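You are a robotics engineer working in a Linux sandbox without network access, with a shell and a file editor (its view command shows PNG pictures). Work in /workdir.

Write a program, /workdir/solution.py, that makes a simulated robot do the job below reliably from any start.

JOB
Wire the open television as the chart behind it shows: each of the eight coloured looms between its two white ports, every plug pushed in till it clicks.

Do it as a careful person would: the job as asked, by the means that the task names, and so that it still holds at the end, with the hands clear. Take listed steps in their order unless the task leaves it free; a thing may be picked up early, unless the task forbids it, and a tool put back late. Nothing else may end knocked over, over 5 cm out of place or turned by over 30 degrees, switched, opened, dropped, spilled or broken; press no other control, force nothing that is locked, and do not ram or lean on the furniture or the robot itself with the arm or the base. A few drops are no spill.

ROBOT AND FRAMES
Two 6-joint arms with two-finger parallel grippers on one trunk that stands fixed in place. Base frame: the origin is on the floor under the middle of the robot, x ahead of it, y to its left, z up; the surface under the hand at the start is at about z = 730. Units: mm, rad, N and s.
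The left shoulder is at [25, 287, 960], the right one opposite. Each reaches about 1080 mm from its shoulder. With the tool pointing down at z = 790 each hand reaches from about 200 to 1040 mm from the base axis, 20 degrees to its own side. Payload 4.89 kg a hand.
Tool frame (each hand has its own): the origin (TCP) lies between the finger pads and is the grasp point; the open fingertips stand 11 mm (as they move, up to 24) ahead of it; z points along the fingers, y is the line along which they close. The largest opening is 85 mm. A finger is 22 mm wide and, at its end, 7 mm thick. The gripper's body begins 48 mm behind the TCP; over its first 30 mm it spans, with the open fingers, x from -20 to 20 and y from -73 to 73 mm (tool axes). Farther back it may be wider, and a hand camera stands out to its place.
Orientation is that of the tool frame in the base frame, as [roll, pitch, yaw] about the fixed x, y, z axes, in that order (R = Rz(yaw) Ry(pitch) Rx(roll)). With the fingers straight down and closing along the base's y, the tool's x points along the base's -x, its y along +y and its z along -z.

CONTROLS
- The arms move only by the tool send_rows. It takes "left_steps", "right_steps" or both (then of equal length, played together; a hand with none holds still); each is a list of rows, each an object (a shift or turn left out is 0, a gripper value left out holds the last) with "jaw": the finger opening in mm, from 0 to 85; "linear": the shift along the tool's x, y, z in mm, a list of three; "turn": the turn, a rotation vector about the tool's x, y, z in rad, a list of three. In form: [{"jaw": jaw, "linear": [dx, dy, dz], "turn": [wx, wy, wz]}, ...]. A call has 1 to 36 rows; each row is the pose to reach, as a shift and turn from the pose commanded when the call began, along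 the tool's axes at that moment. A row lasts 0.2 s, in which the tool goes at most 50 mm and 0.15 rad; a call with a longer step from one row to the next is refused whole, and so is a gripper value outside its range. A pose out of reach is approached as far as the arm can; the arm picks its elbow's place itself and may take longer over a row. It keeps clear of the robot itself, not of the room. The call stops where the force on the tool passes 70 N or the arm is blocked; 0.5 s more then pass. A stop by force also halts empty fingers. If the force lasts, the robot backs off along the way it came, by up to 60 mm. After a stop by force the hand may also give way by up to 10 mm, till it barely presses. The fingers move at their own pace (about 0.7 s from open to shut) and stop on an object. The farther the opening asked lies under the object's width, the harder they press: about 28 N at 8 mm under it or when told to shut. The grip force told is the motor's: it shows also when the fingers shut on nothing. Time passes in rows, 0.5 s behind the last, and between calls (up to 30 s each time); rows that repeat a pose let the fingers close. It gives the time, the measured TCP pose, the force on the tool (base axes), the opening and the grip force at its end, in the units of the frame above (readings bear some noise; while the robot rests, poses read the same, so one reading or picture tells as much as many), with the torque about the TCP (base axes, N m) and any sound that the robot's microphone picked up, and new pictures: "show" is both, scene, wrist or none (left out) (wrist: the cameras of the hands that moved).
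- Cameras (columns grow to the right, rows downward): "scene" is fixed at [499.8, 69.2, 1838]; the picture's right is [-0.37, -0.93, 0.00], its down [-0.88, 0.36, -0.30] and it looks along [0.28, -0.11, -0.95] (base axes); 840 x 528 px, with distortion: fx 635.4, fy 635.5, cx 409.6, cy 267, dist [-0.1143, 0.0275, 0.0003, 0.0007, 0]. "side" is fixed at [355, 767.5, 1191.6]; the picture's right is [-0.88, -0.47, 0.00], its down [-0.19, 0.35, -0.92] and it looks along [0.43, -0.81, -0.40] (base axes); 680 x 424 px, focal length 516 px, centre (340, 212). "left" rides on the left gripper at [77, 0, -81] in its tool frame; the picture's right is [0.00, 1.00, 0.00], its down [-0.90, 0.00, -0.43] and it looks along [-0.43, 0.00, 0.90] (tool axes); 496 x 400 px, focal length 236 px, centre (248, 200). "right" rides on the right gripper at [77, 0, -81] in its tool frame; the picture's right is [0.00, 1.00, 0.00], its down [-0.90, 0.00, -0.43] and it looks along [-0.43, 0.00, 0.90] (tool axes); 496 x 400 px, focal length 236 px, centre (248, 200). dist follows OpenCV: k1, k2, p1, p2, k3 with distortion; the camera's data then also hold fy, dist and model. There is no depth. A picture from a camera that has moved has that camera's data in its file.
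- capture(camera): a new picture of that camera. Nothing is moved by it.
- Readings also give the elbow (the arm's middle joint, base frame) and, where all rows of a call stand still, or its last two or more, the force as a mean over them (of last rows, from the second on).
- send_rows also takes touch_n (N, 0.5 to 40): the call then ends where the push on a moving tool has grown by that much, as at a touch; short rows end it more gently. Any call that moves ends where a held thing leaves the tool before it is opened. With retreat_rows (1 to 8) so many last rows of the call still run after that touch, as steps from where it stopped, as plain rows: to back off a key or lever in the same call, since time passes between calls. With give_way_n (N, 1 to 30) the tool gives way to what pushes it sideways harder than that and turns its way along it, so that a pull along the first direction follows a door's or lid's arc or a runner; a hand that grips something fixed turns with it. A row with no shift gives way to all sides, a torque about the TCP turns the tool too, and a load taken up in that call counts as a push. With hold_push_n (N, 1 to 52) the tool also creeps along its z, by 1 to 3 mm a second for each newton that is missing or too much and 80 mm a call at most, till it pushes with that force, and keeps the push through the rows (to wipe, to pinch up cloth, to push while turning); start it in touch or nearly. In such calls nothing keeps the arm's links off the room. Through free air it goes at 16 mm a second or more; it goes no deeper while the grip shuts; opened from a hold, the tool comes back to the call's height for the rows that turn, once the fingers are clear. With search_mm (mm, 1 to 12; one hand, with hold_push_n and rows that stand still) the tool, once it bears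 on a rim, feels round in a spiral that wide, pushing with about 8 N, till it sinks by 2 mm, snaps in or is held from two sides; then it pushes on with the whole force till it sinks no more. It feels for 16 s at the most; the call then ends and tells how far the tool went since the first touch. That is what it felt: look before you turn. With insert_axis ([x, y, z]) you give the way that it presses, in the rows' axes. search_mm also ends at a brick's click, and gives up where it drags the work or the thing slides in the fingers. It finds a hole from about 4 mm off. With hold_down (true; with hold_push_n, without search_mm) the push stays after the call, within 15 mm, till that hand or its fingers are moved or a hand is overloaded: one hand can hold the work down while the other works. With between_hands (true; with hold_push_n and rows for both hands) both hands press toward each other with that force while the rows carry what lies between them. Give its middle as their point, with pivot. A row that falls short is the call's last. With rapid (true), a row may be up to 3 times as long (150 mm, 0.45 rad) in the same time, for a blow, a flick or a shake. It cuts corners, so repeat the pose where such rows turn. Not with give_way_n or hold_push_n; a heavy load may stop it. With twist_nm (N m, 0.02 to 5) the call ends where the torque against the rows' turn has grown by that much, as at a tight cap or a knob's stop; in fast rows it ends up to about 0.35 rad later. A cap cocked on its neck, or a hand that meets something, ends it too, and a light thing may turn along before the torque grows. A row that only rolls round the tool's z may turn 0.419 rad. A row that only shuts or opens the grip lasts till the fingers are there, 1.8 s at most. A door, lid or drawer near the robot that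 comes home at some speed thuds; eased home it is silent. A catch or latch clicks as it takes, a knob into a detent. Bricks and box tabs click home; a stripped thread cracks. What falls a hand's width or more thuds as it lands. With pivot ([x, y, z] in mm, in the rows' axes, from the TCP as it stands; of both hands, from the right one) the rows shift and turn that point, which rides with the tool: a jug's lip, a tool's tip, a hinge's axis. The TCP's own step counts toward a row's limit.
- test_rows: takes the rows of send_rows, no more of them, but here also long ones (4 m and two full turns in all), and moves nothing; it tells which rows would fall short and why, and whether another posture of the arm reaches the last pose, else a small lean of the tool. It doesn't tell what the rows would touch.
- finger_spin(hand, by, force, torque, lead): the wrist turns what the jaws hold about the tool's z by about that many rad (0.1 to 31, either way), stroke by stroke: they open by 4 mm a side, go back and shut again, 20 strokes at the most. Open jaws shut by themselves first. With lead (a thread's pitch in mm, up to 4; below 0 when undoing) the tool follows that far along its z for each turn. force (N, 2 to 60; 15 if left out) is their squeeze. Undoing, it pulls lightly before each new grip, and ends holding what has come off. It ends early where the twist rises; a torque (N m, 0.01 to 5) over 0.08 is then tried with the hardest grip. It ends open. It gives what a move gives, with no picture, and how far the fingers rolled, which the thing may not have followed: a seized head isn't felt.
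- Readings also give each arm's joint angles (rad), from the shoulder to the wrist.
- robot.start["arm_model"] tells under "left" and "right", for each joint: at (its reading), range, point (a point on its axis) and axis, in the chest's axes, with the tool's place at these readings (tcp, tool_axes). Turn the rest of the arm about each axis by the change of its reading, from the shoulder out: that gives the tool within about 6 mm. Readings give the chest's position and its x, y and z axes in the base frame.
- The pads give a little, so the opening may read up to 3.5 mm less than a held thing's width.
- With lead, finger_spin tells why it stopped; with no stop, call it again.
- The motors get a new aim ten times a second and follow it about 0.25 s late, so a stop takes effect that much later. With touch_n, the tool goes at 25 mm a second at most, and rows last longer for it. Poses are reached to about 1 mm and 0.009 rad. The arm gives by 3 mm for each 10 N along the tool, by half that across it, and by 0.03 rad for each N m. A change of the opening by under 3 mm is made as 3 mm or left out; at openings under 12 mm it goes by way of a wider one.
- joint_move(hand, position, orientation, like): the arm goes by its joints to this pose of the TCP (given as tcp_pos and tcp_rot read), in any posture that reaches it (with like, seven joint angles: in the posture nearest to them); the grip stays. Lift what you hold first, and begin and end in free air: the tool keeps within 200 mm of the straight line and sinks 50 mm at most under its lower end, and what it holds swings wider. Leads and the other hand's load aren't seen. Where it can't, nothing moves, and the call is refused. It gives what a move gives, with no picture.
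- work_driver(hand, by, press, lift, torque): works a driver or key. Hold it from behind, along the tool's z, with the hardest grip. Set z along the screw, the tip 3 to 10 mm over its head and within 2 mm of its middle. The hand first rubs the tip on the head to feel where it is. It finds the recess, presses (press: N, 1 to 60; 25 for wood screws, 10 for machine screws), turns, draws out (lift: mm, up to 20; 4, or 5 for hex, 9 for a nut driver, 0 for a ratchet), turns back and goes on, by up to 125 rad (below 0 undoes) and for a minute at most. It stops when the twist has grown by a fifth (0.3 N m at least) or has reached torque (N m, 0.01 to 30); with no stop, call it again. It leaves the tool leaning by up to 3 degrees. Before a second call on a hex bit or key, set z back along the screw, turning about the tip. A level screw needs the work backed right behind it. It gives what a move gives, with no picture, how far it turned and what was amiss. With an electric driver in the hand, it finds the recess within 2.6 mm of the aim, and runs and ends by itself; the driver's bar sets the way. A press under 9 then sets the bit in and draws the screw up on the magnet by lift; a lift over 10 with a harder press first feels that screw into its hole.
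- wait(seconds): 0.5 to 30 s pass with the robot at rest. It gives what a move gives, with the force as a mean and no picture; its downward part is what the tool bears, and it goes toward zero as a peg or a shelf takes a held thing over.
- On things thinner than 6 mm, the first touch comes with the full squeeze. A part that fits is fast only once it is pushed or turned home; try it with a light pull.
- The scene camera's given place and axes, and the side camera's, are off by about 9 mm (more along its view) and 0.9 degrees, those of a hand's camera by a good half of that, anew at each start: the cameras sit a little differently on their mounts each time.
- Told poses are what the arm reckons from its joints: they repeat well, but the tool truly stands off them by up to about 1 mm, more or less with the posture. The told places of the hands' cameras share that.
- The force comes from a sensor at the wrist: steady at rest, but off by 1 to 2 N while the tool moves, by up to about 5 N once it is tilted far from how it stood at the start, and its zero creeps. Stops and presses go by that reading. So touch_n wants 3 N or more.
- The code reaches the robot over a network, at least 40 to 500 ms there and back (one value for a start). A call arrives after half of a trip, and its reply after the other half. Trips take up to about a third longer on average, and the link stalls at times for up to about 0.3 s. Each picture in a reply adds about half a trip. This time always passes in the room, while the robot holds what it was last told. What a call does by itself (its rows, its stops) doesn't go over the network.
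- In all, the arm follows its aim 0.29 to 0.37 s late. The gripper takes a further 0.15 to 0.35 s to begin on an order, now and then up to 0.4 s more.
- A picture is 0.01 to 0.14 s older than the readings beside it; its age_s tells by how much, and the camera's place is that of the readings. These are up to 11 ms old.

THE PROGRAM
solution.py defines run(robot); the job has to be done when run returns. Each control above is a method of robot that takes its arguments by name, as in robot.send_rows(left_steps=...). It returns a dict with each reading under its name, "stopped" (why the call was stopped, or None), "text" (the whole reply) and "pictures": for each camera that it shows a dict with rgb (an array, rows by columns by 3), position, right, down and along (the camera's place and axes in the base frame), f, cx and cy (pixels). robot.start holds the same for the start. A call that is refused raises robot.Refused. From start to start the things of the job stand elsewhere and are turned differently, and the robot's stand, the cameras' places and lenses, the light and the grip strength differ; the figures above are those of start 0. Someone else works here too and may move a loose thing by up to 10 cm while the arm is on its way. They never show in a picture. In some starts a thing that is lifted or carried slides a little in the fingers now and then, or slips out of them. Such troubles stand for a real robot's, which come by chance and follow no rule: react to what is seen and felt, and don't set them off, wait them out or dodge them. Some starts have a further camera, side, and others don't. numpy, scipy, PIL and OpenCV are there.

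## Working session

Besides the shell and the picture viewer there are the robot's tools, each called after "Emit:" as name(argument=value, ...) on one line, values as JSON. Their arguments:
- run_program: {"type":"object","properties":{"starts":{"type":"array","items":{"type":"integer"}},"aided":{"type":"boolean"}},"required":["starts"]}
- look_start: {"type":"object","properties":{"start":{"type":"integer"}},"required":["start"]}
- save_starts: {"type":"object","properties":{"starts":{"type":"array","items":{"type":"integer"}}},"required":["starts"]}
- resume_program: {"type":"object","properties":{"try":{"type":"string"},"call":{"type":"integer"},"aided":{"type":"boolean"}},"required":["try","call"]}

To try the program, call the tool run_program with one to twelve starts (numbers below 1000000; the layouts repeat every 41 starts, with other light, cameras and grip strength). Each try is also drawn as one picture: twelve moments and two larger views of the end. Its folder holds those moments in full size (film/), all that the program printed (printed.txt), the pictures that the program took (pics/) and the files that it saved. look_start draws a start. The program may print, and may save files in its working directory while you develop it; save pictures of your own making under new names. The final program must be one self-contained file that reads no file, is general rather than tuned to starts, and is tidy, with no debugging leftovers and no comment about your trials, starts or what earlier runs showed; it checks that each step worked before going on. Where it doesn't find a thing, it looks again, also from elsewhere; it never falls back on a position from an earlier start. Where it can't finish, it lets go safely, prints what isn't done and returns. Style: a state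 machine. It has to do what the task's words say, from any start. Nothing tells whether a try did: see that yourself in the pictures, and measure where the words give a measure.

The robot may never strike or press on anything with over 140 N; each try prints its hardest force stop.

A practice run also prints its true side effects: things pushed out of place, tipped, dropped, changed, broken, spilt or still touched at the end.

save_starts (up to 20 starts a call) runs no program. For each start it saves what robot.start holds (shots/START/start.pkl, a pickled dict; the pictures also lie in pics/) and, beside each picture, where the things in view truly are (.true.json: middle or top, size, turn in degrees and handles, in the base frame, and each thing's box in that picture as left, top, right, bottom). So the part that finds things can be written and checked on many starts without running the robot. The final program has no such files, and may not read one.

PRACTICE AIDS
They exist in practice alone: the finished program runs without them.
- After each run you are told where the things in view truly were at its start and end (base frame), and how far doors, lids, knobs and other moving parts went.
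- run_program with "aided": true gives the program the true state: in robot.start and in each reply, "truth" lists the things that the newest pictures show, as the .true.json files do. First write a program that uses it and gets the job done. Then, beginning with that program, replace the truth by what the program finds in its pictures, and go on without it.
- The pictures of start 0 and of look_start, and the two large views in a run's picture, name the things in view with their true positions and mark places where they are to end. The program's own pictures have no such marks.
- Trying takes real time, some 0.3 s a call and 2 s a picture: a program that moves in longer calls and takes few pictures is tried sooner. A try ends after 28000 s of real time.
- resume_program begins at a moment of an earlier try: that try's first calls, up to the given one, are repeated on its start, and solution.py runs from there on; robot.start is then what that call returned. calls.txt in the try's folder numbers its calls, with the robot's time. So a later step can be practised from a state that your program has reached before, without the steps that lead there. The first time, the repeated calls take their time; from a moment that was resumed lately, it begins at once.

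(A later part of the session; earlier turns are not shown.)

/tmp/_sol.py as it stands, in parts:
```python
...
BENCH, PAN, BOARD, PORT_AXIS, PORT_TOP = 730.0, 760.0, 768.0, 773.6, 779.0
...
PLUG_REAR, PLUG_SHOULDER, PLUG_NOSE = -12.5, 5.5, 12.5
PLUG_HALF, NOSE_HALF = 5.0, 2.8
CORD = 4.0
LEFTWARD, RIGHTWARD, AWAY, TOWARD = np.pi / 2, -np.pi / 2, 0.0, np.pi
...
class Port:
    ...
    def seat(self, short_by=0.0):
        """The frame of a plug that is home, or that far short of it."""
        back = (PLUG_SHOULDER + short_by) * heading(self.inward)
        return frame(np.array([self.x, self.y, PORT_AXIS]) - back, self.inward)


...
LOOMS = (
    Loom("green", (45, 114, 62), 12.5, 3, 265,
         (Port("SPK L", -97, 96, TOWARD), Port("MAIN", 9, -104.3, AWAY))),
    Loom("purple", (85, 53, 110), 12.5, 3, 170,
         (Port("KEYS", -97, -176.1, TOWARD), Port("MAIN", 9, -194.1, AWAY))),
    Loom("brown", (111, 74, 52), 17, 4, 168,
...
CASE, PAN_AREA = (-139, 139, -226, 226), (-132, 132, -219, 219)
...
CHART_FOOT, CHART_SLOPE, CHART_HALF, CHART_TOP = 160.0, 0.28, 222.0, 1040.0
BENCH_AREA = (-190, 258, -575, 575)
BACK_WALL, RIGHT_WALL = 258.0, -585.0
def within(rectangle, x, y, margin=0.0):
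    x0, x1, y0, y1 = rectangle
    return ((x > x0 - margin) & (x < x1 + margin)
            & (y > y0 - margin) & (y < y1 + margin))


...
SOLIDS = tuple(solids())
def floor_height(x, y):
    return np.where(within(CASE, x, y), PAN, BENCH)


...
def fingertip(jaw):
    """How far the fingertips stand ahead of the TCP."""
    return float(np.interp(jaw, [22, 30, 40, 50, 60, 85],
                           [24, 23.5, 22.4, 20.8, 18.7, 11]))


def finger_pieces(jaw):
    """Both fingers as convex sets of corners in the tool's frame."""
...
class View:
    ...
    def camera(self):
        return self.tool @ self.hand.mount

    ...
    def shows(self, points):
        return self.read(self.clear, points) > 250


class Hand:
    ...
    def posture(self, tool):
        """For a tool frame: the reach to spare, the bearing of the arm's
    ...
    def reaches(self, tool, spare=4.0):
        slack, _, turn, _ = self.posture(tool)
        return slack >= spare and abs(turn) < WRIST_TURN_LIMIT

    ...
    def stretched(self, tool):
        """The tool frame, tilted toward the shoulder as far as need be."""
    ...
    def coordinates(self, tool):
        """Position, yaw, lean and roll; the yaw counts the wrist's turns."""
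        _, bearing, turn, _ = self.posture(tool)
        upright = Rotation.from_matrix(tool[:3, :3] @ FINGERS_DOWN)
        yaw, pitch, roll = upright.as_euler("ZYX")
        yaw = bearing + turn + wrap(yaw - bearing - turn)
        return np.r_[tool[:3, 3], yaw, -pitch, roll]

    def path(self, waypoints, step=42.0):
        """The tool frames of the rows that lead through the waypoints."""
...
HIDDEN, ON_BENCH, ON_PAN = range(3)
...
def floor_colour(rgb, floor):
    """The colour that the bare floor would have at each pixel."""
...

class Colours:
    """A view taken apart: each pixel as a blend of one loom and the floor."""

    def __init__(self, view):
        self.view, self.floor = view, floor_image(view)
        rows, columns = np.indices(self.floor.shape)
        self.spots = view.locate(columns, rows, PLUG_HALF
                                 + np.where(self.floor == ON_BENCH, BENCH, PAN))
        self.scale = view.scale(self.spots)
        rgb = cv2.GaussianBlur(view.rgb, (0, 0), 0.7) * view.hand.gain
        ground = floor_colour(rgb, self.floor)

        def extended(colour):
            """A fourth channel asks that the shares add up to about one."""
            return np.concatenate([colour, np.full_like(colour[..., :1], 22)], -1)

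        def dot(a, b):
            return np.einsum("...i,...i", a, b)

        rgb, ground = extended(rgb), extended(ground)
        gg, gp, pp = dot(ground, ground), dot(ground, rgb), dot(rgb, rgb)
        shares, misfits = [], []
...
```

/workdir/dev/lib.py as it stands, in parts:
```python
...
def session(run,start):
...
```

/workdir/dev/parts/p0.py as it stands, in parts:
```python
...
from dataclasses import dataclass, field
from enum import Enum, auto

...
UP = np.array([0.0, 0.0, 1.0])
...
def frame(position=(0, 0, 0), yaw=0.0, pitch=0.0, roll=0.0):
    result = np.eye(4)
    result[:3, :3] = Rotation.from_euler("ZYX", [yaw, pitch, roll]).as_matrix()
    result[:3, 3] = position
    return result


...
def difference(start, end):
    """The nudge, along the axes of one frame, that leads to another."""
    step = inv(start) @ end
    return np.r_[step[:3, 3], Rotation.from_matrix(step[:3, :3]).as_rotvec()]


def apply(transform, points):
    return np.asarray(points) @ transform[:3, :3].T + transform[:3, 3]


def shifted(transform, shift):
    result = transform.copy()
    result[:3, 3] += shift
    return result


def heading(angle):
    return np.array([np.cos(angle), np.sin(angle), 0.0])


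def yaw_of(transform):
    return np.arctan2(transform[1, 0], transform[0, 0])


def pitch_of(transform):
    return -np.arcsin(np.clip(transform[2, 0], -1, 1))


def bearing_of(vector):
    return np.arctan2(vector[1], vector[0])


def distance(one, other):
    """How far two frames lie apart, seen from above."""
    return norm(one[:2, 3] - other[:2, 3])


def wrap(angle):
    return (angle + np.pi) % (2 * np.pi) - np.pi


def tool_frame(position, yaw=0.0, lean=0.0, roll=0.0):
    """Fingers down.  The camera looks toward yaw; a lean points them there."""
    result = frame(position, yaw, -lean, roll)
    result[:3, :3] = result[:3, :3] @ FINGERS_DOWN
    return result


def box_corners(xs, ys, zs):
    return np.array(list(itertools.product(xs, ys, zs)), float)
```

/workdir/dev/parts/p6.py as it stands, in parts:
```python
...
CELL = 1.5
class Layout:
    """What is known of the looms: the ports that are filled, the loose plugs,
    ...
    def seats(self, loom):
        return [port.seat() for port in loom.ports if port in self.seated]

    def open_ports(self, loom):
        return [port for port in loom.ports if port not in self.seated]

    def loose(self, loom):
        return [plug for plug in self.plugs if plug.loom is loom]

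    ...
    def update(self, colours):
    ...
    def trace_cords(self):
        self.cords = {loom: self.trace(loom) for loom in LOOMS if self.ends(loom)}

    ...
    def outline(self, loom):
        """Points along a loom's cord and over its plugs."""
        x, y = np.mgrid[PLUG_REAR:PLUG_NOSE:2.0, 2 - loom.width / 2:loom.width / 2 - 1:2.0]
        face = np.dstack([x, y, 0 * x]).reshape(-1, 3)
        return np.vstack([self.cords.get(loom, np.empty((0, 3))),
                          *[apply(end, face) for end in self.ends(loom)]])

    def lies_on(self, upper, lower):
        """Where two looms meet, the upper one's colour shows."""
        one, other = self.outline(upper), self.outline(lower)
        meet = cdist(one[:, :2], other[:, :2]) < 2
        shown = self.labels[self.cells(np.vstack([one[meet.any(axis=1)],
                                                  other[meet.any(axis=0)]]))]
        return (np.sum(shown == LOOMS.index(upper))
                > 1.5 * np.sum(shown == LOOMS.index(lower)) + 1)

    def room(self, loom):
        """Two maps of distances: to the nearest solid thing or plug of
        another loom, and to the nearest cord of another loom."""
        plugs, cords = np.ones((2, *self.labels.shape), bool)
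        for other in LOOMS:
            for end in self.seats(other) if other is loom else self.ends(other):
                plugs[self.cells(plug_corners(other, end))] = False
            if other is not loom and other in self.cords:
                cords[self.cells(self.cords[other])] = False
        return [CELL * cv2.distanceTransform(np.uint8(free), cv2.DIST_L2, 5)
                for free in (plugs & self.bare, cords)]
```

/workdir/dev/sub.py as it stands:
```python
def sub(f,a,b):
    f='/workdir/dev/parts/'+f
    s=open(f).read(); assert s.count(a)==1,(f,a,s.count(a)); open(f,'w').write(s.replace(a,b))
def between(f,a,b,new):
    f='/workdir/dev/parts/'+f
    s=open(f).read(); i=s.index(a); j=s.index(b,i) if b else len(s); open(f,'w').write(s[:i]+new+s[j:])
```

View /workdir/v/t2.png

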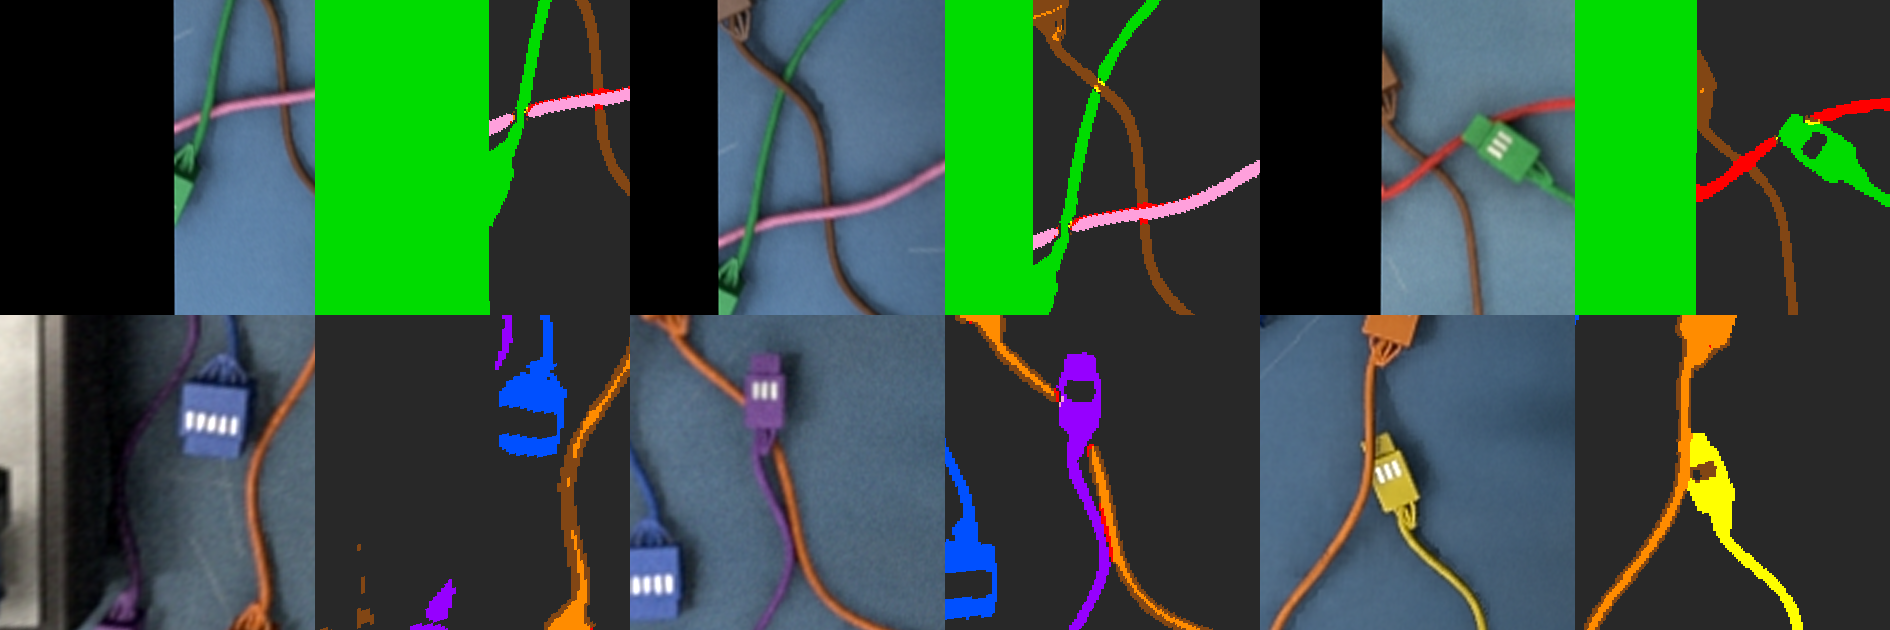

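```bash
cd /workdir/dev && python - <<'E'
from sub import *
sub('p4.py','''        ground = floor_colour(rgb, self.floor)
''','''        ground = floor_colour(rgb, self.floor)
        shade = shade_image(ground, self.floor)
        rgb, ground = rgb / shade, ground / shade
''')
sub('p4.py','''class Colours:''','''def shade_image(ground, floor):
    """How much of the usual light falls on the floor at each pixel."""
    light, shade = ground.sum(axis=2), np.ones(floor.shape, np.float32)
    for area in (floor == ON_BENCH, floor == ON_PAN):
        if area.any():
            shade[area] = np.clip(light[area] / np.median(light[area]) / 0.8, 0.45, 1)
    return shade[..., None]


class Colours:''')
between('p6.py','    def lies_on','    def room','''    def covering(self, upper, lower):
        """The point at which one loom lies on another, if it does.  Where
        two looms meet, the upper one's colour shows."""
        one, other = self.outline(upper), self.outline(lower)
        meet = cdist(one[:, :2], other[:, :2]) < 2
        points = np.vstack([one[meet.any(axis=1)], other[meet.any(axis=0)]])
        above, below = (self.labels[self.cells(points)] == LOOMS.index(loom)
                        for loom in (upper, lower))
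        return points[above].mean(axis=0) if above.sum() > 1.5 * below.sum() + 1 else None

    def covers(self, loom):
        """The unwired looms that lie on this one, and where they do."""
        points = {other: self.covering(other, loom) for other in LOOMS
                  if other is not loom and self.open_ports(other)}
        return {other: point for other, point in points.items() if point is not None}

''')
E
cat > parts/p7.py <<'E'
# --------------------------------------------------------------- obstacles

WRIST_RADII = (62.0, 62.0, 58.0)


@lru_cache(maxsize=None)
def gripper_spheres(jaw):
    """Middles and radii: points on the fingers, balls for body and camera."""
    weights = [(np.outer((1 - u, u), np.outer((1 - v, v), (1 - w, w)))).ravel()
               for u in (0, 0.33, 0.66) for v in (0, 0.5, 1) for w in (0, 1)]
    points = np.vstack([np.array(weights) @ piece for piece in finger_pieces(jaw)])
    balls = np.array([(0, 0, -95, 42), (0, 0, -135, 46), (0, 0, -180, 46),
                      (82, 0, -92, 34), (50, 0, -125, 28)], float)
    return np.vstack([points, balls[:, :3]]), np.r_[np.zeros(len(points)), balls[:, 3]]


def fixed_boxes():
    """The room and the set as boxes, each a frame and its half sizes.  The
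    floors are sunk a little, since the fingertips work right above them."""
    x0, x1, y0, y1 = CASE
    rim = [((x0, PAN_AREA[0], y0, y1), BENCH, PAN), ((PAN_AREA[1], x1, y0, y1), BENCH, PAN),
           ((x0, x1, y0, PAN_AREA[2]), BENCH, PAN), ((x0, x1, PAN_AREA[3], y1), BENCH, PAN)]
    room = [(BENCH_AREA, 0, BENCH - 6), (CASE, BENCH, PAN - 6),
            ((BACK_WALL, 900, -900, 900), 0, 2500), ((-900, 900, -900, RIGHT_WALL), 0, 2500)]
    for (x0, x1, y0, y1), foot, top in (*SOLIDS, *rim, *room):
        low, high = np.array([x0, y0, foot]), np.array([x1, y1, top])
        yield frame((low + high) / 2), (high - low) / 2
    chart = frame((CHART_FOOT, 0, BENCH), pitch=np.arctan(CHART_SLOPE))
    yield chart @ frame((40, 0, 165)), np.array([40, CHART_HALF + 3, 165])


class Obstacles:
    """All that a hand has to keep clear of."""

    def __init__(self, layout, apart_from=None):
        plugs = [(loom, seat) for loom in LOOMS for seat in layout.seats(loom)]
        plugs += [(plug.loom, plug.frame) for plug in layout.plugs if plug is not apart_from]
        boxes = [*fixed_boxes(), *[(place, (PLUG_NOSE, loom.width / 2, PLUG_HALF))
                                   for loom, place in plugs]]
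        self.inverses = inv(np.array([place for place, _ in boxes]))
        self.halves = np.array([half for _, half in boxes], float)

    def gap(self, hand, tool, jaw):
        """How near the hand and the wrist come to anything."""
        middles, radii = gripper_spheres(round(jaw))
        middles = np.vstack([apply(tool, middles), hand.posture(tool)[3]])
        local = self.inverses[:, :3, :3] @ middles.T + self.inverses[:, :3, 3:]
        outside = np.maximum(np.abs(local) - self.halves[..., None], 0)
        gaps = np.sqrt((outside ** 2).sum(axis=1).min(axis=0))
        return (gaps - np.r_[radii, WRIST_RADII]).min()

    def cost(self, hand, tool, jaw):
        """Nothing where the hand has room; infinite where it cannot be."""
        if not hand.reaches(tool):
            return np.inf
        gap = self.gap(hand, tool, jaw)
        return np.inf if gap < 1 else 0.4 * max(0.0, 4.5 - gap)

    def passes(self, hand, waypoints, jaw, gap=1.0):
        return all(self.gap(hand, tool, jaw) >= gap for tool in hand.path(waypoints, 25))


# ------------------------------------------------------------------- grips

# Leans and rolls of the hand against a plug, with what they cost.
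LEANS = {0: 0, 0.17: 0.25, -0.17: 0.2, 0.33: 0.8, -0.33: 0.6, 0.52: 1.5, -0.52: 1.3,
         0.72: 1.7, -0.68: 2.6, 0.92: 2.6}
ROLLS = {0: 0, 0.1: 0.9, -0.1: 0.9, 0.2: 2.4, -0.2: 2.4}
TIP_GAP = 1.0
RELEASE_PLAY = 8.0


@dataclass(eq=False)
class Grip:
    """How a hand takes a piece of a loom: a plug, or a spot on the cord."""
    hand: Hand
    loom: Loom
    plug: Plug | None
    piece: np.ndarray
    tool: np.ndarray
    jaw: float
    cost: float

    def __post_init__(self):
        """The pads bring the piece in line with themselves."""
        self.held = inv(self.tool) @ self.piece
        if self.plug:
            self.held = centred(self.held)

    @property
    def width(self):
        return self.loom.width if self.plug else CORD

    def carrying(self, piece):
        """The tool's frame when the piece is at this one."""
        return piece @ inv(self.held)


def centred(held):
    """A plug's frame in the tool, once it lies flat between the pads."""
    across = np.array([0, np.sign(held[1, 1]), 0])
    along = held[:3, 0] * (1, 0, 1) / np.hypot(held[0, 0], held[2, 0])
    result = frame(held[:3, 3] * (1, 0, 1))
    result[:3, :3] = np.transpose([along, across, np.cross(along, across)])
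    return result


def tip_corners(jaw):
    return box_corners((-11, 11), (-jaw / 2 - 7, jaw / 2 + 7), (fingertip(jaw),))


def leaning(yaw, lean, roll, camera_ahead):
    """A tool frame whose fingers lean toward yaw, the camera on either side."""
    tool = tool_frame((0, 0, 0), yaw, lean, roll)
    return tool @ frame(yaw=np.pi) if camera_ahead else tool


def finger_place(loom, lean, camera_ahead, lift):
    """The tool in a plug's frame: the tips lift above its underside, and as
    far forward as leaves the port free."""
    tool = leaning(0, lean, 0, camera_ahead)
    tip = fingertip(loom.width)
    x, z = np.mgrid[-11:11.1:1.0, tip - 30:tip + 0.1:1.0]
    face = apply(tool, np.dstack([x, 0 * x, z]).reshape(-1, 3))
    rise = lift - PLUG_HALF - face[:, 2].min()
    front = face[face[:, 2] + rise < PORT_TOP - PORT_AXIS + 2, 0].max()
    return shifted(tool, (PLUG_SHOULDER - 3.2 - front, 0, rise))


def over_floor(tool, jaws, floor):
    """The tool, raised so that the fingertips stay above a height."""
    lowest = min(apply(tool, tip_corners(jaw))[:, 2].min() for jaw in jaws)
    return shifted(tool, max(0.0, floor - lowest) * UP)


def cords_in_reach(layout, loom, tool, jaw, piece):
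    """How many points of cords lie where the fingers come down and shut."""
    count = 0
    for other, cord in layout.cords.items():
        if other is loom:
            cord = cord[norm(cord - piece[:3, 3], axis=1) > 36]
        local = apply(inv(tool), cord)
        count += np.sum((np.abs(local[:, 0]) < 14) & (np.abs(local[:, 1]) < jaw / 2 + 10)
                        & (local[:, 2] < fingertip(jaw) + 7))
    return count


def plug_grips(layout, plug, hands):
    """The ways to take a plug by its sides."""
    loom, obstacles = plug.loom, Obstacles(layout, plug)
    place = frame(plug.frame[:3, 3], yaw_of(plug.frame), pitch_of(plug.frame))
    floor = floor_height(*place[:2, 3])
    for hand, lean, ahead in itertools.product(hands, LEANS, (False, True)):
        best = None
        for roll, (play, cramped) in itertools.product(ROLLS, ((13, 0), (7, 0.5))):
            cost, jaw = LEANS[lean] + ROLLS[roll] + cramped, loom.width + play
            if best and best.cost <= cost:
                continue
            tool = place @ frame(roll=roll) @ finger_place(loom, lean, ahead, TIP_GAP)
            tool = over_floor(tool, (jaw, loom.width), floor + (0 if roll else TIP_GAP))
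            if cords_in_reach(layout, loom, tool, jaw, place):
                tool = over_floor(tool, (jaw,), floor + CORD + 0.6)
                cost += 0.8 + 2 * abs(lean) + 12 * abs(roll)
            if not hand.reaches(tool, -30):
                break
            cost += obstacles.cost(hand, tool, jaw)
            if cost < (best.cost if best else np.inf):
                best = Grip(hand, loom, plug, place, tool, jaw, cost)
        if best:
            yield best


def cord_grips(layout, loom, hands):
    """The ways to take a cord, if need be at a slant, near a loose end."""
    cord, obstacles = layout.cords.get(loom, ()), Obstacles(layout)
    spots = [(index, 1) for index in range(len(cord) - 14, 24, -8)]
    if not layout.seats(loom):
        spots = spots[:6] + [(index, -1) for index in range(14, min(60, len(cord) - 6), 8)]
    for (index, way), hand in itertools.product(spots, hands):
        shown = layout.labels[layout.cells(cord[index - 4:index + 5])]
        if np.mean(shown == LOOMS.index(loom)) < 0.5:
            continue
        piece = frame(cord[index], bearing_of(way * (cord[index + 5] - cord[index - 5])))
        remote = CELL * (len(cord) - index if way > 0 else index)
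        grips = []
        for lean, skew, ahead in itertools.product(
                (0, 0.3, -0.3, 0.55, -0.55, 0.8, -0.8), (0, 0.4, -0.4, 0.75, -0.75), (False, True)):
            cost = 0.015 * remote + 2 * abs(lean) + 2 * abs(skew)
            if grips and cost > min(grip.cost for grip in grips):
                continue
            jaw = 13 + (22 if lean else 30) * abs(skew)
            tool = leaning(yaw_of(piece) + skew, lean, 0, ahead)
            corners = apply(tool, tip_corners(CORD))
            lowest = corners[corners[:, 2] < corners[:, 2].min() + 0.1].mean(axis=0)
            tool = shifted(tool, cord[index] - lowest + (0.3 - CORD / 2) * UP)
            cost += obstacles.cost(hand, tool, jaw)
            if np.isfinite(cost):
                cost += 3 * bool(cords_in_reach(layout, loom, tool, jaw, piece))
                grips.append(Grip(hand, loom, None, piece, tool, jaw, cost))
        yield from sorted(grips, key=lambda grip: grip.cost)[:2]


E
cat > parts/p8.py <<'E'
# ---------------------------------------------------------------- planning

HOVER_SHORT, HOVER_HEIGHT = 12.0, 14.0
OVER_PLUGS, OVER_PARTS = 794.0, 816.0
HANG_BEHIND, LAY_DRAG = 80.0, 28.0
STRIP = -45.0
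SHIFT_COST, TRANSFER_COST = 5.0, 3.0


@dataclass
class Leg:
    """A stretch of a route, as frames of the piece that is held.  While the
    loom hangs free, the hand may tilt and turn as its arm needs."""
    frames: list
    hanging: bool = False


@dataclass
class Plan:
    """Carry a piece to a port, or, without a port, put it down elsewhere."""
    grip: Grip
    legs: list
    port: Port | None
    cost: float

    def tools(self, leg):
        hand = self.grip.hand
        return [hand.stretched(self.grip.carrying(piece)) for piece in leg.frames]


def hover(port):
    return shifted(port.seat(HOVER_SHORT), HOVER_HEIGHT * UP)


def at_height(piece, height):
    return frame((*piece[:2, 3], height), yaw_of(piece))


def sweep(start, goal, turn):
    """Frames from start to goal that turn by the given angle."""
    return [frame(start[:3, 3] + share * (goal - start)[:3, 3], yaw_of(start) + share * turn)
            for share in np.linspace(0, 1, int(abs(turn) / 0.7) + 2)]


def bending(anchor, piece):
    """The angle through which a cord turns from a seated plug to a piece."""
    chord = bearing_of((piece - anchor)[:2, 3] + 15 * heading(yaw_of(anchor))[:2])
    return wrap(chord - yaw_of(anchor) - np.pi) + wrap(yaw_of(piece) - chord)


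def shortfall(distances, wanted):
    return float(np.maximum(1 - np.asarray(distances) / wanted, 0).max())


class Planner:
    """Finds the cheapest next step for one loom."""

    def __init__(self, layout, loom, failures):
        self.layout, self.loom, self.failures = layout, loom, failures
        self.anchor = next(iter(layout.seats(loom)), None)
        self.covers = list(layout.covers(loom).values())
        self.room, self.cord_room = layout.room(loom)
        self.obstacles = Obstacles(layout)
        self.lays = {}

    def best(self, hands, near=None, shifts_done=0):
        """With near, only grips close to that frame are considered."""
        def usable(grips):
            grips = [grip for grip in grips if near is None or distance(grip.piece, near) < 30]
            for grip in grips:
                grip.cost += self.drawback(grip)
            return grips

        grips = usable(grip for plug in self.layout.loose(self.loom)
                       for grip in plug_grips(self.layout, plug, hands))
        plan = self.first_feasible(self.insertions(grips))
        surcharge = 2.0 * shifts_done
        if plan is None or plan.cost > TRANSFER_COST + surcharge:
            plan = self.first_feasible(self.transfers(grips, TRANSFER_COST + surcharge), plan)
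        if plan is None or plan.cost > SHIFT_COST + surcharge:
            grips += usable(cord_grips(self.layout, self.loom, hands))
            plan = self.first_feasible(self.shifts(grips, SHIFT_COST + surcharge), plan)
        return plan

    def drawback(self, grip):
        """The cost of a grip that failed before, or that would draw most of
        the loom through under another."""
        failed = sum(norm(difference(tool, grip.tool) * (1, 1, 1, 60, 60, 60)) < 8
                     for tool in self.failures)
        under = sum(1 - min(1, norm((point - grip.piece[:3, 3])[:2]) / self.loom.span)
                    for point in self.covers)
        return 2.0 * failed + 2.5 * under

    def first_feasible(self, options, rival=None):
        """Options are a cost, a grip, a port and a function for the legs."""
        for cost, grip, port, legs in sorted(options, key=lambda option: option[0])[:400]:
            if cost >= (rival.cost if rival else np.inf):
                break
            plan = Plan(grip, legs(), port, cost)
            if self.feasible(plan):
                return plan
        return rival

    def feasible(self, plan):
        """Whether the arm can follow without unwinding or meeting anything."""
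        grip, hand = plan.grip, plan.grip.hand
        tools = [shifted(grip.tool, 10 * UP)]
        for leg in plan.legs:
            for tool in plan.tools(leg):
                turn = hand.coordinates(tool)[3] - hand.coordinates(tools[-1])[3]
                if not hand.reaches(tool, -70 if leg.hanging else 0):
                    return False
                if abs(turn) > 2.2 and not leg.hanging:
                    return False
                tools.append(tool)
        return Obstacles(self.layout, grip.plug).passes(hand, tools, grip.width)

    def insertions(self, grips):
        for grip, port in itertools.product(grips, self.layout.open_ports(self.loom)):
            places = port.seat(), port.seat(HOVER_SHORT)
            cost = grip.cost + max(self.obstacles.cost(grip.hand, grip.carrying(place),
                                                       grip.width + RELEASE_PLAY)
                                   for place in places)
            if not grip.hand.reaches(grip.carrying(hover(port))) or cost == np.inf:
                continue
            if self.anchor is not None:
                turn = bending(self.anchor, port.seat()) - bending(self.anchor, grip.piece)
                for extra, height, loop in ((0, OVER_PLUGS, 0), (0.2, OVER_PARTS, 0),
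                                            (4, OVER_PARTS, -2 * np.pi * np.sign(turn))):
                    yield (cost + extra, grip, port,
                           partial(self.lead, grip, hover(port), turn + loop, height))
            else:
                for extra, end in self.lays_for(port):
                    yield cost + extra, grip, port, partial(self.lay, grip, end, hover(port))

    def transfers(self, grips, cost):
        """Lay a free loom on the pan, where either hand can take it."""
        if self.anchor is not None:
            return
        for x, y, yaw in itertools.product((-60, -35), np.arange(-180, 181, 30),
                                           (LEFTWARD, RIGHTWARD)):
            goal = frame((x, y, PAN + PLUG_HALF + 1), yaw)
            extra = self.landing_cost(goal) + self.resting_cost(goal) + 0.002 * abs(y)
            for grip in grips if extra < 3 else ():
                if grip.hand.reaches(grip.carrying(goal)):
                    legs = partial(self.lay, grip, shifted(goal, 15 * UP), goal)
                    yield cost + extra + grip.cost, grip, None, legs

    def shifts(self, grips, cost):
        """Draw a piece a short way, to where its plug will lie free."""
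        for grip in sorted(grips, key=lambda grip: grip.cost)[:8]:
            for extra, goal in self.resting_places(grip, grip.piece, (35, 60, 90, 120))[:12]:
                turn = wrap(yaw_of(goal) - yaw_of(grip.piece))
                height = max(grip.piece[2, 3], goal[2, 3]) + 22
                yield cost + extra + grip.cost, grip, None, partial(self.lead, grip, goal, turn, height)

    def resting_places(self, grip, start, ways):
        """Where a held piece could be put down, with costs, cheapest first."""
        places = []
        ends = [inv(grip.piece) @ plug.frame for plug in self.layout.loose(self.loom)]
        end = min(ends, key=lambda end: norm(end[:2, 3]), default=frame((30, 0, 0)))
        if grip.plug or norm(end[:2, 3]) > 0.6 * self.loom.span:
            end = np.eye(4)
        rest = (PLUG_HALF if grip.plug else CORD / 2) + 1.5
        for way, angle, turn in itertools.product(ways, np.arange(0, 6.2, 0.52), (0, 0.6, -0.6)):
            x, y, _ = start[:3, 3] + way * heading(angle)
            goal = frame((x, y, floor_height(x, y) + rest), yaw_of(start) + turn)
            if self.anchor is not None and not (
                    0.3 < distance(goal @ end, self.anchor) / self.loom.span < 0.85):
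                continue
            backward = max(0.0, -np.cos(angle - yaw_of(start)))
            cost = (self.resting_cost(goal @ end) + 0.5 * self.resting_cost(goal) + 0.8 * abs(turn)
                    + way * (0.004 + 0.02 * backward) + 2 * (goal[2, 3] < start[2, 3] - 25))
            if self.room[self.layout.cells(goal[:3, 3])] > 12:
                places.append((cost, goal))
        return sorted(places, key=lambda place: place[0])

    def resting_cost(self, plug):
        """How badly a plug would lie here for being taken up again."""
        x, y, _ = plug[:3, 3]
        cells = self.layout.cells(apply(plug, [(-12, 0, 0), (4, 0, 0)]))
        half = self.loom.width / 2
        remote = 0 if within(PAN_AREA, x, y) else max(0, abs(y) - 350) + max(0, x - 60)
        return (5 * shortfall(self.room[cells], half + 20) + 0.03 * remote
                + 1.5 * shortfall(self.cord_room[cells], half + 12))

    def landing_cost(self, end):
        """How well a loom lands that is laid in a line behind this frame."""
        def behind(*lengths):
            return [end @ frame((-length, 0, 0)) for length in lengths]

        span = 0.97 * self.loom.span
        touch, *places = behind(span + LAY_DRAG, span, span - 22)
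        if not within(PAN_AREA, *touch[:2, 3], -5):
            return np.inf
        line = self.layout.cells([place[:3, 3] for place in behind(*np.arange(30, span, 8))])
        return (max(map(self.resting_cost, places))
                + 5 * shortfall(self.room[self.layout.cells(touch[:3, 3])], 20)
                + 1.5 * shortfall(self.room[line], 8))

    def lays_for(self, port):
        """The best frames at which to end laying a loom toward a port."""
        if port not in self.lays:
            options = []
            for turn, short, beyond in itertools.product(
                    np.arange(-1.75, 1.76, 0.125), (24, 48), (0, 25)):
                end = frame(port.seat(short)[:3, 3] + 22 * UP, port.inward + turn)
                end = end @ frame((beyond, 0, 0))
                cost = 0.25 * abs(turn) + 0.008 * (short - 24) + 0.02 * beyond
                options.append((cost + self.landing_cost(end), end))
            self.lays[port] = sorted(options, key=lambda option: option[0])[:6]
        return self.lays[port]

    def take_off(self, grip):
        """The first frames of any route: out of a port, if the plug is in one."""
        start = grip.piece
        for port in self.loom.ports:
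            if grip.plug and distance(start, port.seat()) < 9:
                return [port.seat(HOVER_SHORT), hover(port)]
        return [shifted(start, 12 * UP)]

    def lead(self, grip, goal, turn, height):
        """A low route for an end whose loom stays on the floor."""
        frames = self.take_off(grip)
        frames += sweep(at_height(frames[-1], height), at_height(goal, height), turn)
        return [Leg(frames + [goal])]

    def lay(self, grip, end, goal):
        """Peel the loom off the floor, carry it hanging over the strip, and
        lay it down in a line behind the end frame."""
        span, start = self.loom.span, grip.piece
        drop = span - 28
        others = [plug for plug in self.layout.loose(self.loom) if plug is not grip.plug]
        tail = (others[0].frame if others else start @ frame((-span, 0, 0)))[:3, 3]
        stretch = norm((start[:3, 3] - tail)[:2])
        way = heading(bearing_of(start[:3, 3] - tail))

        def arc(foot, way, yaw, length, share):
            reach = length - (length - HANG_BEHIND) * share ** 2
            return frame(foot + reach * way + drop * share * UP, yaw)

        lift = self.take_off(grip) + [arc(tail, way, yaw_of(start), max(stretch, HANG_BEHIND), share)
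                                      for share in (0.35, 0.7, 1)]
        foot = end @ frame((-0.97 * span - LAY_DRAG, 0, 0))
        foot = at_height(foot, PAN + PLUG_HALF)[:3, 3]
        down = [arc(foot, end[:3, 0], yaw_of(end), 0.97 * span + LAY_DRAG, share)
                for share in (1.1, 0.85, 0.6, 0.35)]
        height = OVER_PARTS + drop
        hub = frame((STRIP, np.clip(start[1, 3], -230, 230), height), yaw_of(start))
        travel = [at_height(lift[-1], height), hub, at_height(down[0], height)]
        turn = wrap(yaw_of(goal) - yaw_of(end))
        finish = sweep(end, at_height(goal, end[2, 3]), turn) + [goal]
        return [Leg(lift, True), Leg(travel, True), Leg(down + finish)]


E
sed -i 's/^from enum import Enum, auto/from enum import Enum, auto\nfrom functools import lru_cache, partial/' parts/p0.py
cat > t17.py <<'E'
from lib import *
import os
def lay(s):
    H,view=session(9,s); L=Layout()
    for n in (9,8,20,19): L.update(Colours(view(n)))
    L.trace_cords(); return H,L
def desc(p):
    if p is None: return None
    g=p.grip; c=g.hand.coordinates(g.tool); e=p.legs[-1].frames
    return f"{g.hand.side[0]} {'plug' if g.plug else 'cord'} at {g.piece[:2,3].round()} y{np.degrees(yaw_of(g.piece)):.0f} tool{np.degrees(c[3:]).round()} jaw{g.jaw:.0f} gc{g.cost:.1f} -> {p.port.name if p.port else e[-1][:2,3].round()} lay{np.degrees(yaw_of(e[1])):.0f} c{p.cost:.1f}"
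if __name__=='__main__':
  for s in map(int,sys.argv[1:]):
    H,L=lay(s); print('start',s,inv(H['left'].base_to_tv)[:2,3].round(),len(L.plugs))
    for l in LOOMS:
        t0=time.time(); P=Planner(L,l,[]); p=P.best(list(H.values())); print(' ',l.name,desc(p),f'{time.time()-t0:.1f}s',[o.name for o in L.covers(l)])
E
python t17.py 1 5 13 14 29 31
```

```text
start 1 [784. -65.] 16
  green r plug at [-104.  315.] y-178 tool[182. -10.   0.] jaw26 gc0.2 -> MAIN lay-79 c0.6 0.2s []
  purple r plug at [-140. -335.] y175 tool[-5. 10. -0.] jaw26 gc0.2 -> KEYS lay-116 c0.5 0.2s []
  brown l plug at [-145.  400.] y-161 tool[19. 10. -0.] jaw30 gc0.2 -> SWITCH lay116 c0.5 0.2s []
  yellow r plug at [  89. -425.] y29 tool[ 26. -30.  -7.] jaw26 gc2.2 -> MAIN lay-79 c2.5 0.8s []
  red l plug at [ 56. 277.] y11 tool[ 11. -10.  -0.] jaw35 gc1.3 -> POWER lay40 c1.6 0.4s []
  orange r plug at [ -80. -417.] y-130 tool[-130.   -0.    0.] jaw30 gc0.9 -> POWER lay54 c1.4 0.3s ['purple']
  pink l plug at [141. 294.] y-7 tool[-7.  0.  0.] jaw30 gc0.0 -> POWER lay69 c0.4 0.2s []
  blue r plug at [ 150. -294.] y4 tool[  4. -10.  -0.] jaw35 gc0.2 -> MAIN lay-69 c0.3 0.2s []
start 5 [ 784. -165.] 15
  green r plug at [-72. 346.] y-170 tool[190. -10.   0.] jaw26 gc0.2 -> MAIN lay-79 c0.6 0.2s []
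  purple r plug at [   5. -251.] y-7 tool[ -7. -10.  -0.] jaw20 gc2.2 -> MAIN lay-79 c2.5 0.2s []
  brown l plug at [ 46. 343.] y179 tool[-1. 10. -0.] jaw24 gc0.7 -> SWITCH lay116 c1.0 0.1s []
  yellow r plug at [   5. -422.] y-168 tool[-168.  -10.    0.] jaw26 gc0.2 -> MAIN lay-79 c0.5 0.2s []
  red r plug at [-54. 286.] y165 tool[-15.   0.   0.] jaw35 gc2.3 -> MAIN lay-40 c2.6 0.3s ['pink']
  orange r plug at [-166. -272.] y169 tool[-11.  10.  -0.] jaw30 gc0.2 -> POWER lay54 c0.4 0.2s []
  pink l plug at [ 68. 293.] y15 tool[ 15. -10.   0.] jaw30 gc0.2 -> POWER lay69 c0.3 0.4s []
  blue r plug at [ 108. -281.] y-6 tool[ -6. -10.  -0.] jaw35 gc0.2 -> MAIN lay-69 c0.3 0.2s []
start 13 [783. -65.] 16
  green l plug at [195. 406.] y17 tool[17. 10.  0.] jaw26 gc0.2 -> MAIN lay-79 c0.8 0.2s []
  purple r plug at [ 175. -338.] y-30 tool[-30.   0.   0.] jaw26 gc0.0 -> MAIN lay-79 c0.7 0.3s []
  brown l plug at [-175.  362.] y-179 tool[ 1. 10. -0.] jaw30 gc0.2 -> SWITCH lay116 c0.5 0.2s []
  yellow r plug at [-130. -405.] y-168 tool[-168.  -10.    0.] jaw26 gc0.2 -> MAIN lay-79 c0.5 0.2s []
  red l plug at [ 71. 286.] y-0 tool[ -0. -10.   0.] jaw35 gc0.2 -> POWER lay40 c0.4 0.2s []
  orange r plug at [ 115. -377.] y-2 tool[ -2. -10.   0.] jaw30 gc1.3 -> POWER lay54 c1.5 0.2s ['yellow']
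  pink l plug at [-125.  384.] y177 tool[-3. -0.  0.] jaw30 gc1.6 -> POWER lay69 c1.8 0.2s ['brown']
  blue r plug at [  77. -264.] y-6 tool[-6.  0.  0.] jaw35 gc3.2 -> MAIN lay-69 c3.4 0.3s ['purple']
start 14 [ 834. -116.] 16
  green l plug at [130. 320.] y-23 tool[157.  -0.   0.] jaw26 gc0.8 -> SPK L lay94 c1.6 0.2s ['brown']
  purple r plug at [  39. -262.] y-179 tool[ 1. 10. -0.] jaw26 gc0.2 -> KEYS lay-116 c0.5 0.2s []
  brown l plug at [  1. 424.] y28 tool[-152.   10.    0.] jaw30 gc1.4 -> SWITCH lay116 c1.6 0.2s ['pink']
  yellow r plug at [-166. -425.] y-159 tool[-159.  -10.    0.] jaw26 gc0.2 -> MAIN lay-79 c0.5 0.2s ['orange']
  red r plug at [-31. 300.] y160 tool[160. -30.   0.] jaw35 gc1.3 -> MAIN lay-40 c1.5 0.2s []
  orange r plug at [  48. -363.] y-17 tool[-17. -10.   0.] jaw30 gc0.2 -> MAIN lay-54 c0.4 0.2s []
  pink l plug at [-151.  466.] y143 tool[143. -10.   0.] jaw30 gc1.6 -> POWER lay69 c1.7 0.3s ['green']
  blue r plug at [  56. -308.] y-16 tool[-16. -10.   0.] jaw35 gc0.2 -> MAIN lay-69 c0.3 0.2s []
start 29 [ 784. -265.] 16
  green r plug at [-116.  324.] y177 tool[177. -10.   0.] jaw26 gc0.2 -> MAIN lay-79 c0.6 0.2s []
  purple r plug at [ -52. -324.] y-178 tool[-178.  -10.    0.] jaw26 gc1.4 -> KEYS lay-116 c1.7 0.2s ['orange']
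  brown l plug at [ 73. 478.] y18 tool[-162.   10.    0.] jaw30 gc0.2 -> SWITCH lay116 c0.5 0.2s []
  yellow r plug at [  62. -414.] y-169 tool[-169.  -10.    0.] jaw26 gc0.2 -> MAIN lay-79 c0.5 0.2s []
  red r plug at [ 35. 278.] y-2 tool[ -2. -10.   0.] jaw35 gc0.2 -> POWER lay40 c0.4 0.2s []
  orange r plug at [  41. -312.] y-151 tool[29. -0.  0.] jaw30 gc0.8 -> POWER lay54 c1.1 0.3s []
  pink r plug at [-15. 362.] y176 tool[176. -10.   0.] jaw30 gc0.2 -> POWER lay69 c0.3 0.2s []
  blue r plug at [ -69. -282.] y-171 tool[-171.  -10.    0.] jaw35 gc0.2 -> MAIN lay-69 c0.3 0.3s []
start 31 [834. -65.] 16
  green r plug at [-158.  248.] y-166 tool[194. -10.  -0.] jaw26 gc1.6 -> MAIN lay-79 c2.0 0.3s ['pink']
  purple r plug at [  25. -306.] y-147 tool[33. 10. -0.] jaw26 gc0.2 -> KEYS lay-116 c0.5 0.2s []
  brown l plug at [-68. 362.] y-154 tool[26. 10. -0.] jaw30 gc0.8 -> SWITCH lay116 c1.1 0.2s ['red']
  yellow r cord at [  34. -432.] y23 tool[ 23. -17.   0.] jaw13 gc0.9 -> [  34. -342.] lay23 c7.6 4.2s []
  red l plug at [118. 284.] y-57 tool[-57.   0.   0.] jaw35 gc0.8 -> [-60. -30.] lay-90 c3.9 0.3s ['green']
  orange r plug at [ -15. -349.] y175 tool[-5. 10. -0.] jaw30 gc0.2 -> MAIN lay-54 c0.4 0.2s []
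  pink l plug at [-100.  347.] y142 tool[138. -19. -12.] jaw30 gc4.0 -> POWER lay69 c4.1 0.4s []
  blue r plug at [ 198. -320.] y-29 tool[-29.  19.   0.] jaw35 gc1.7 -> MAIN lay-69 c1.9 0.2s ['purple']
```

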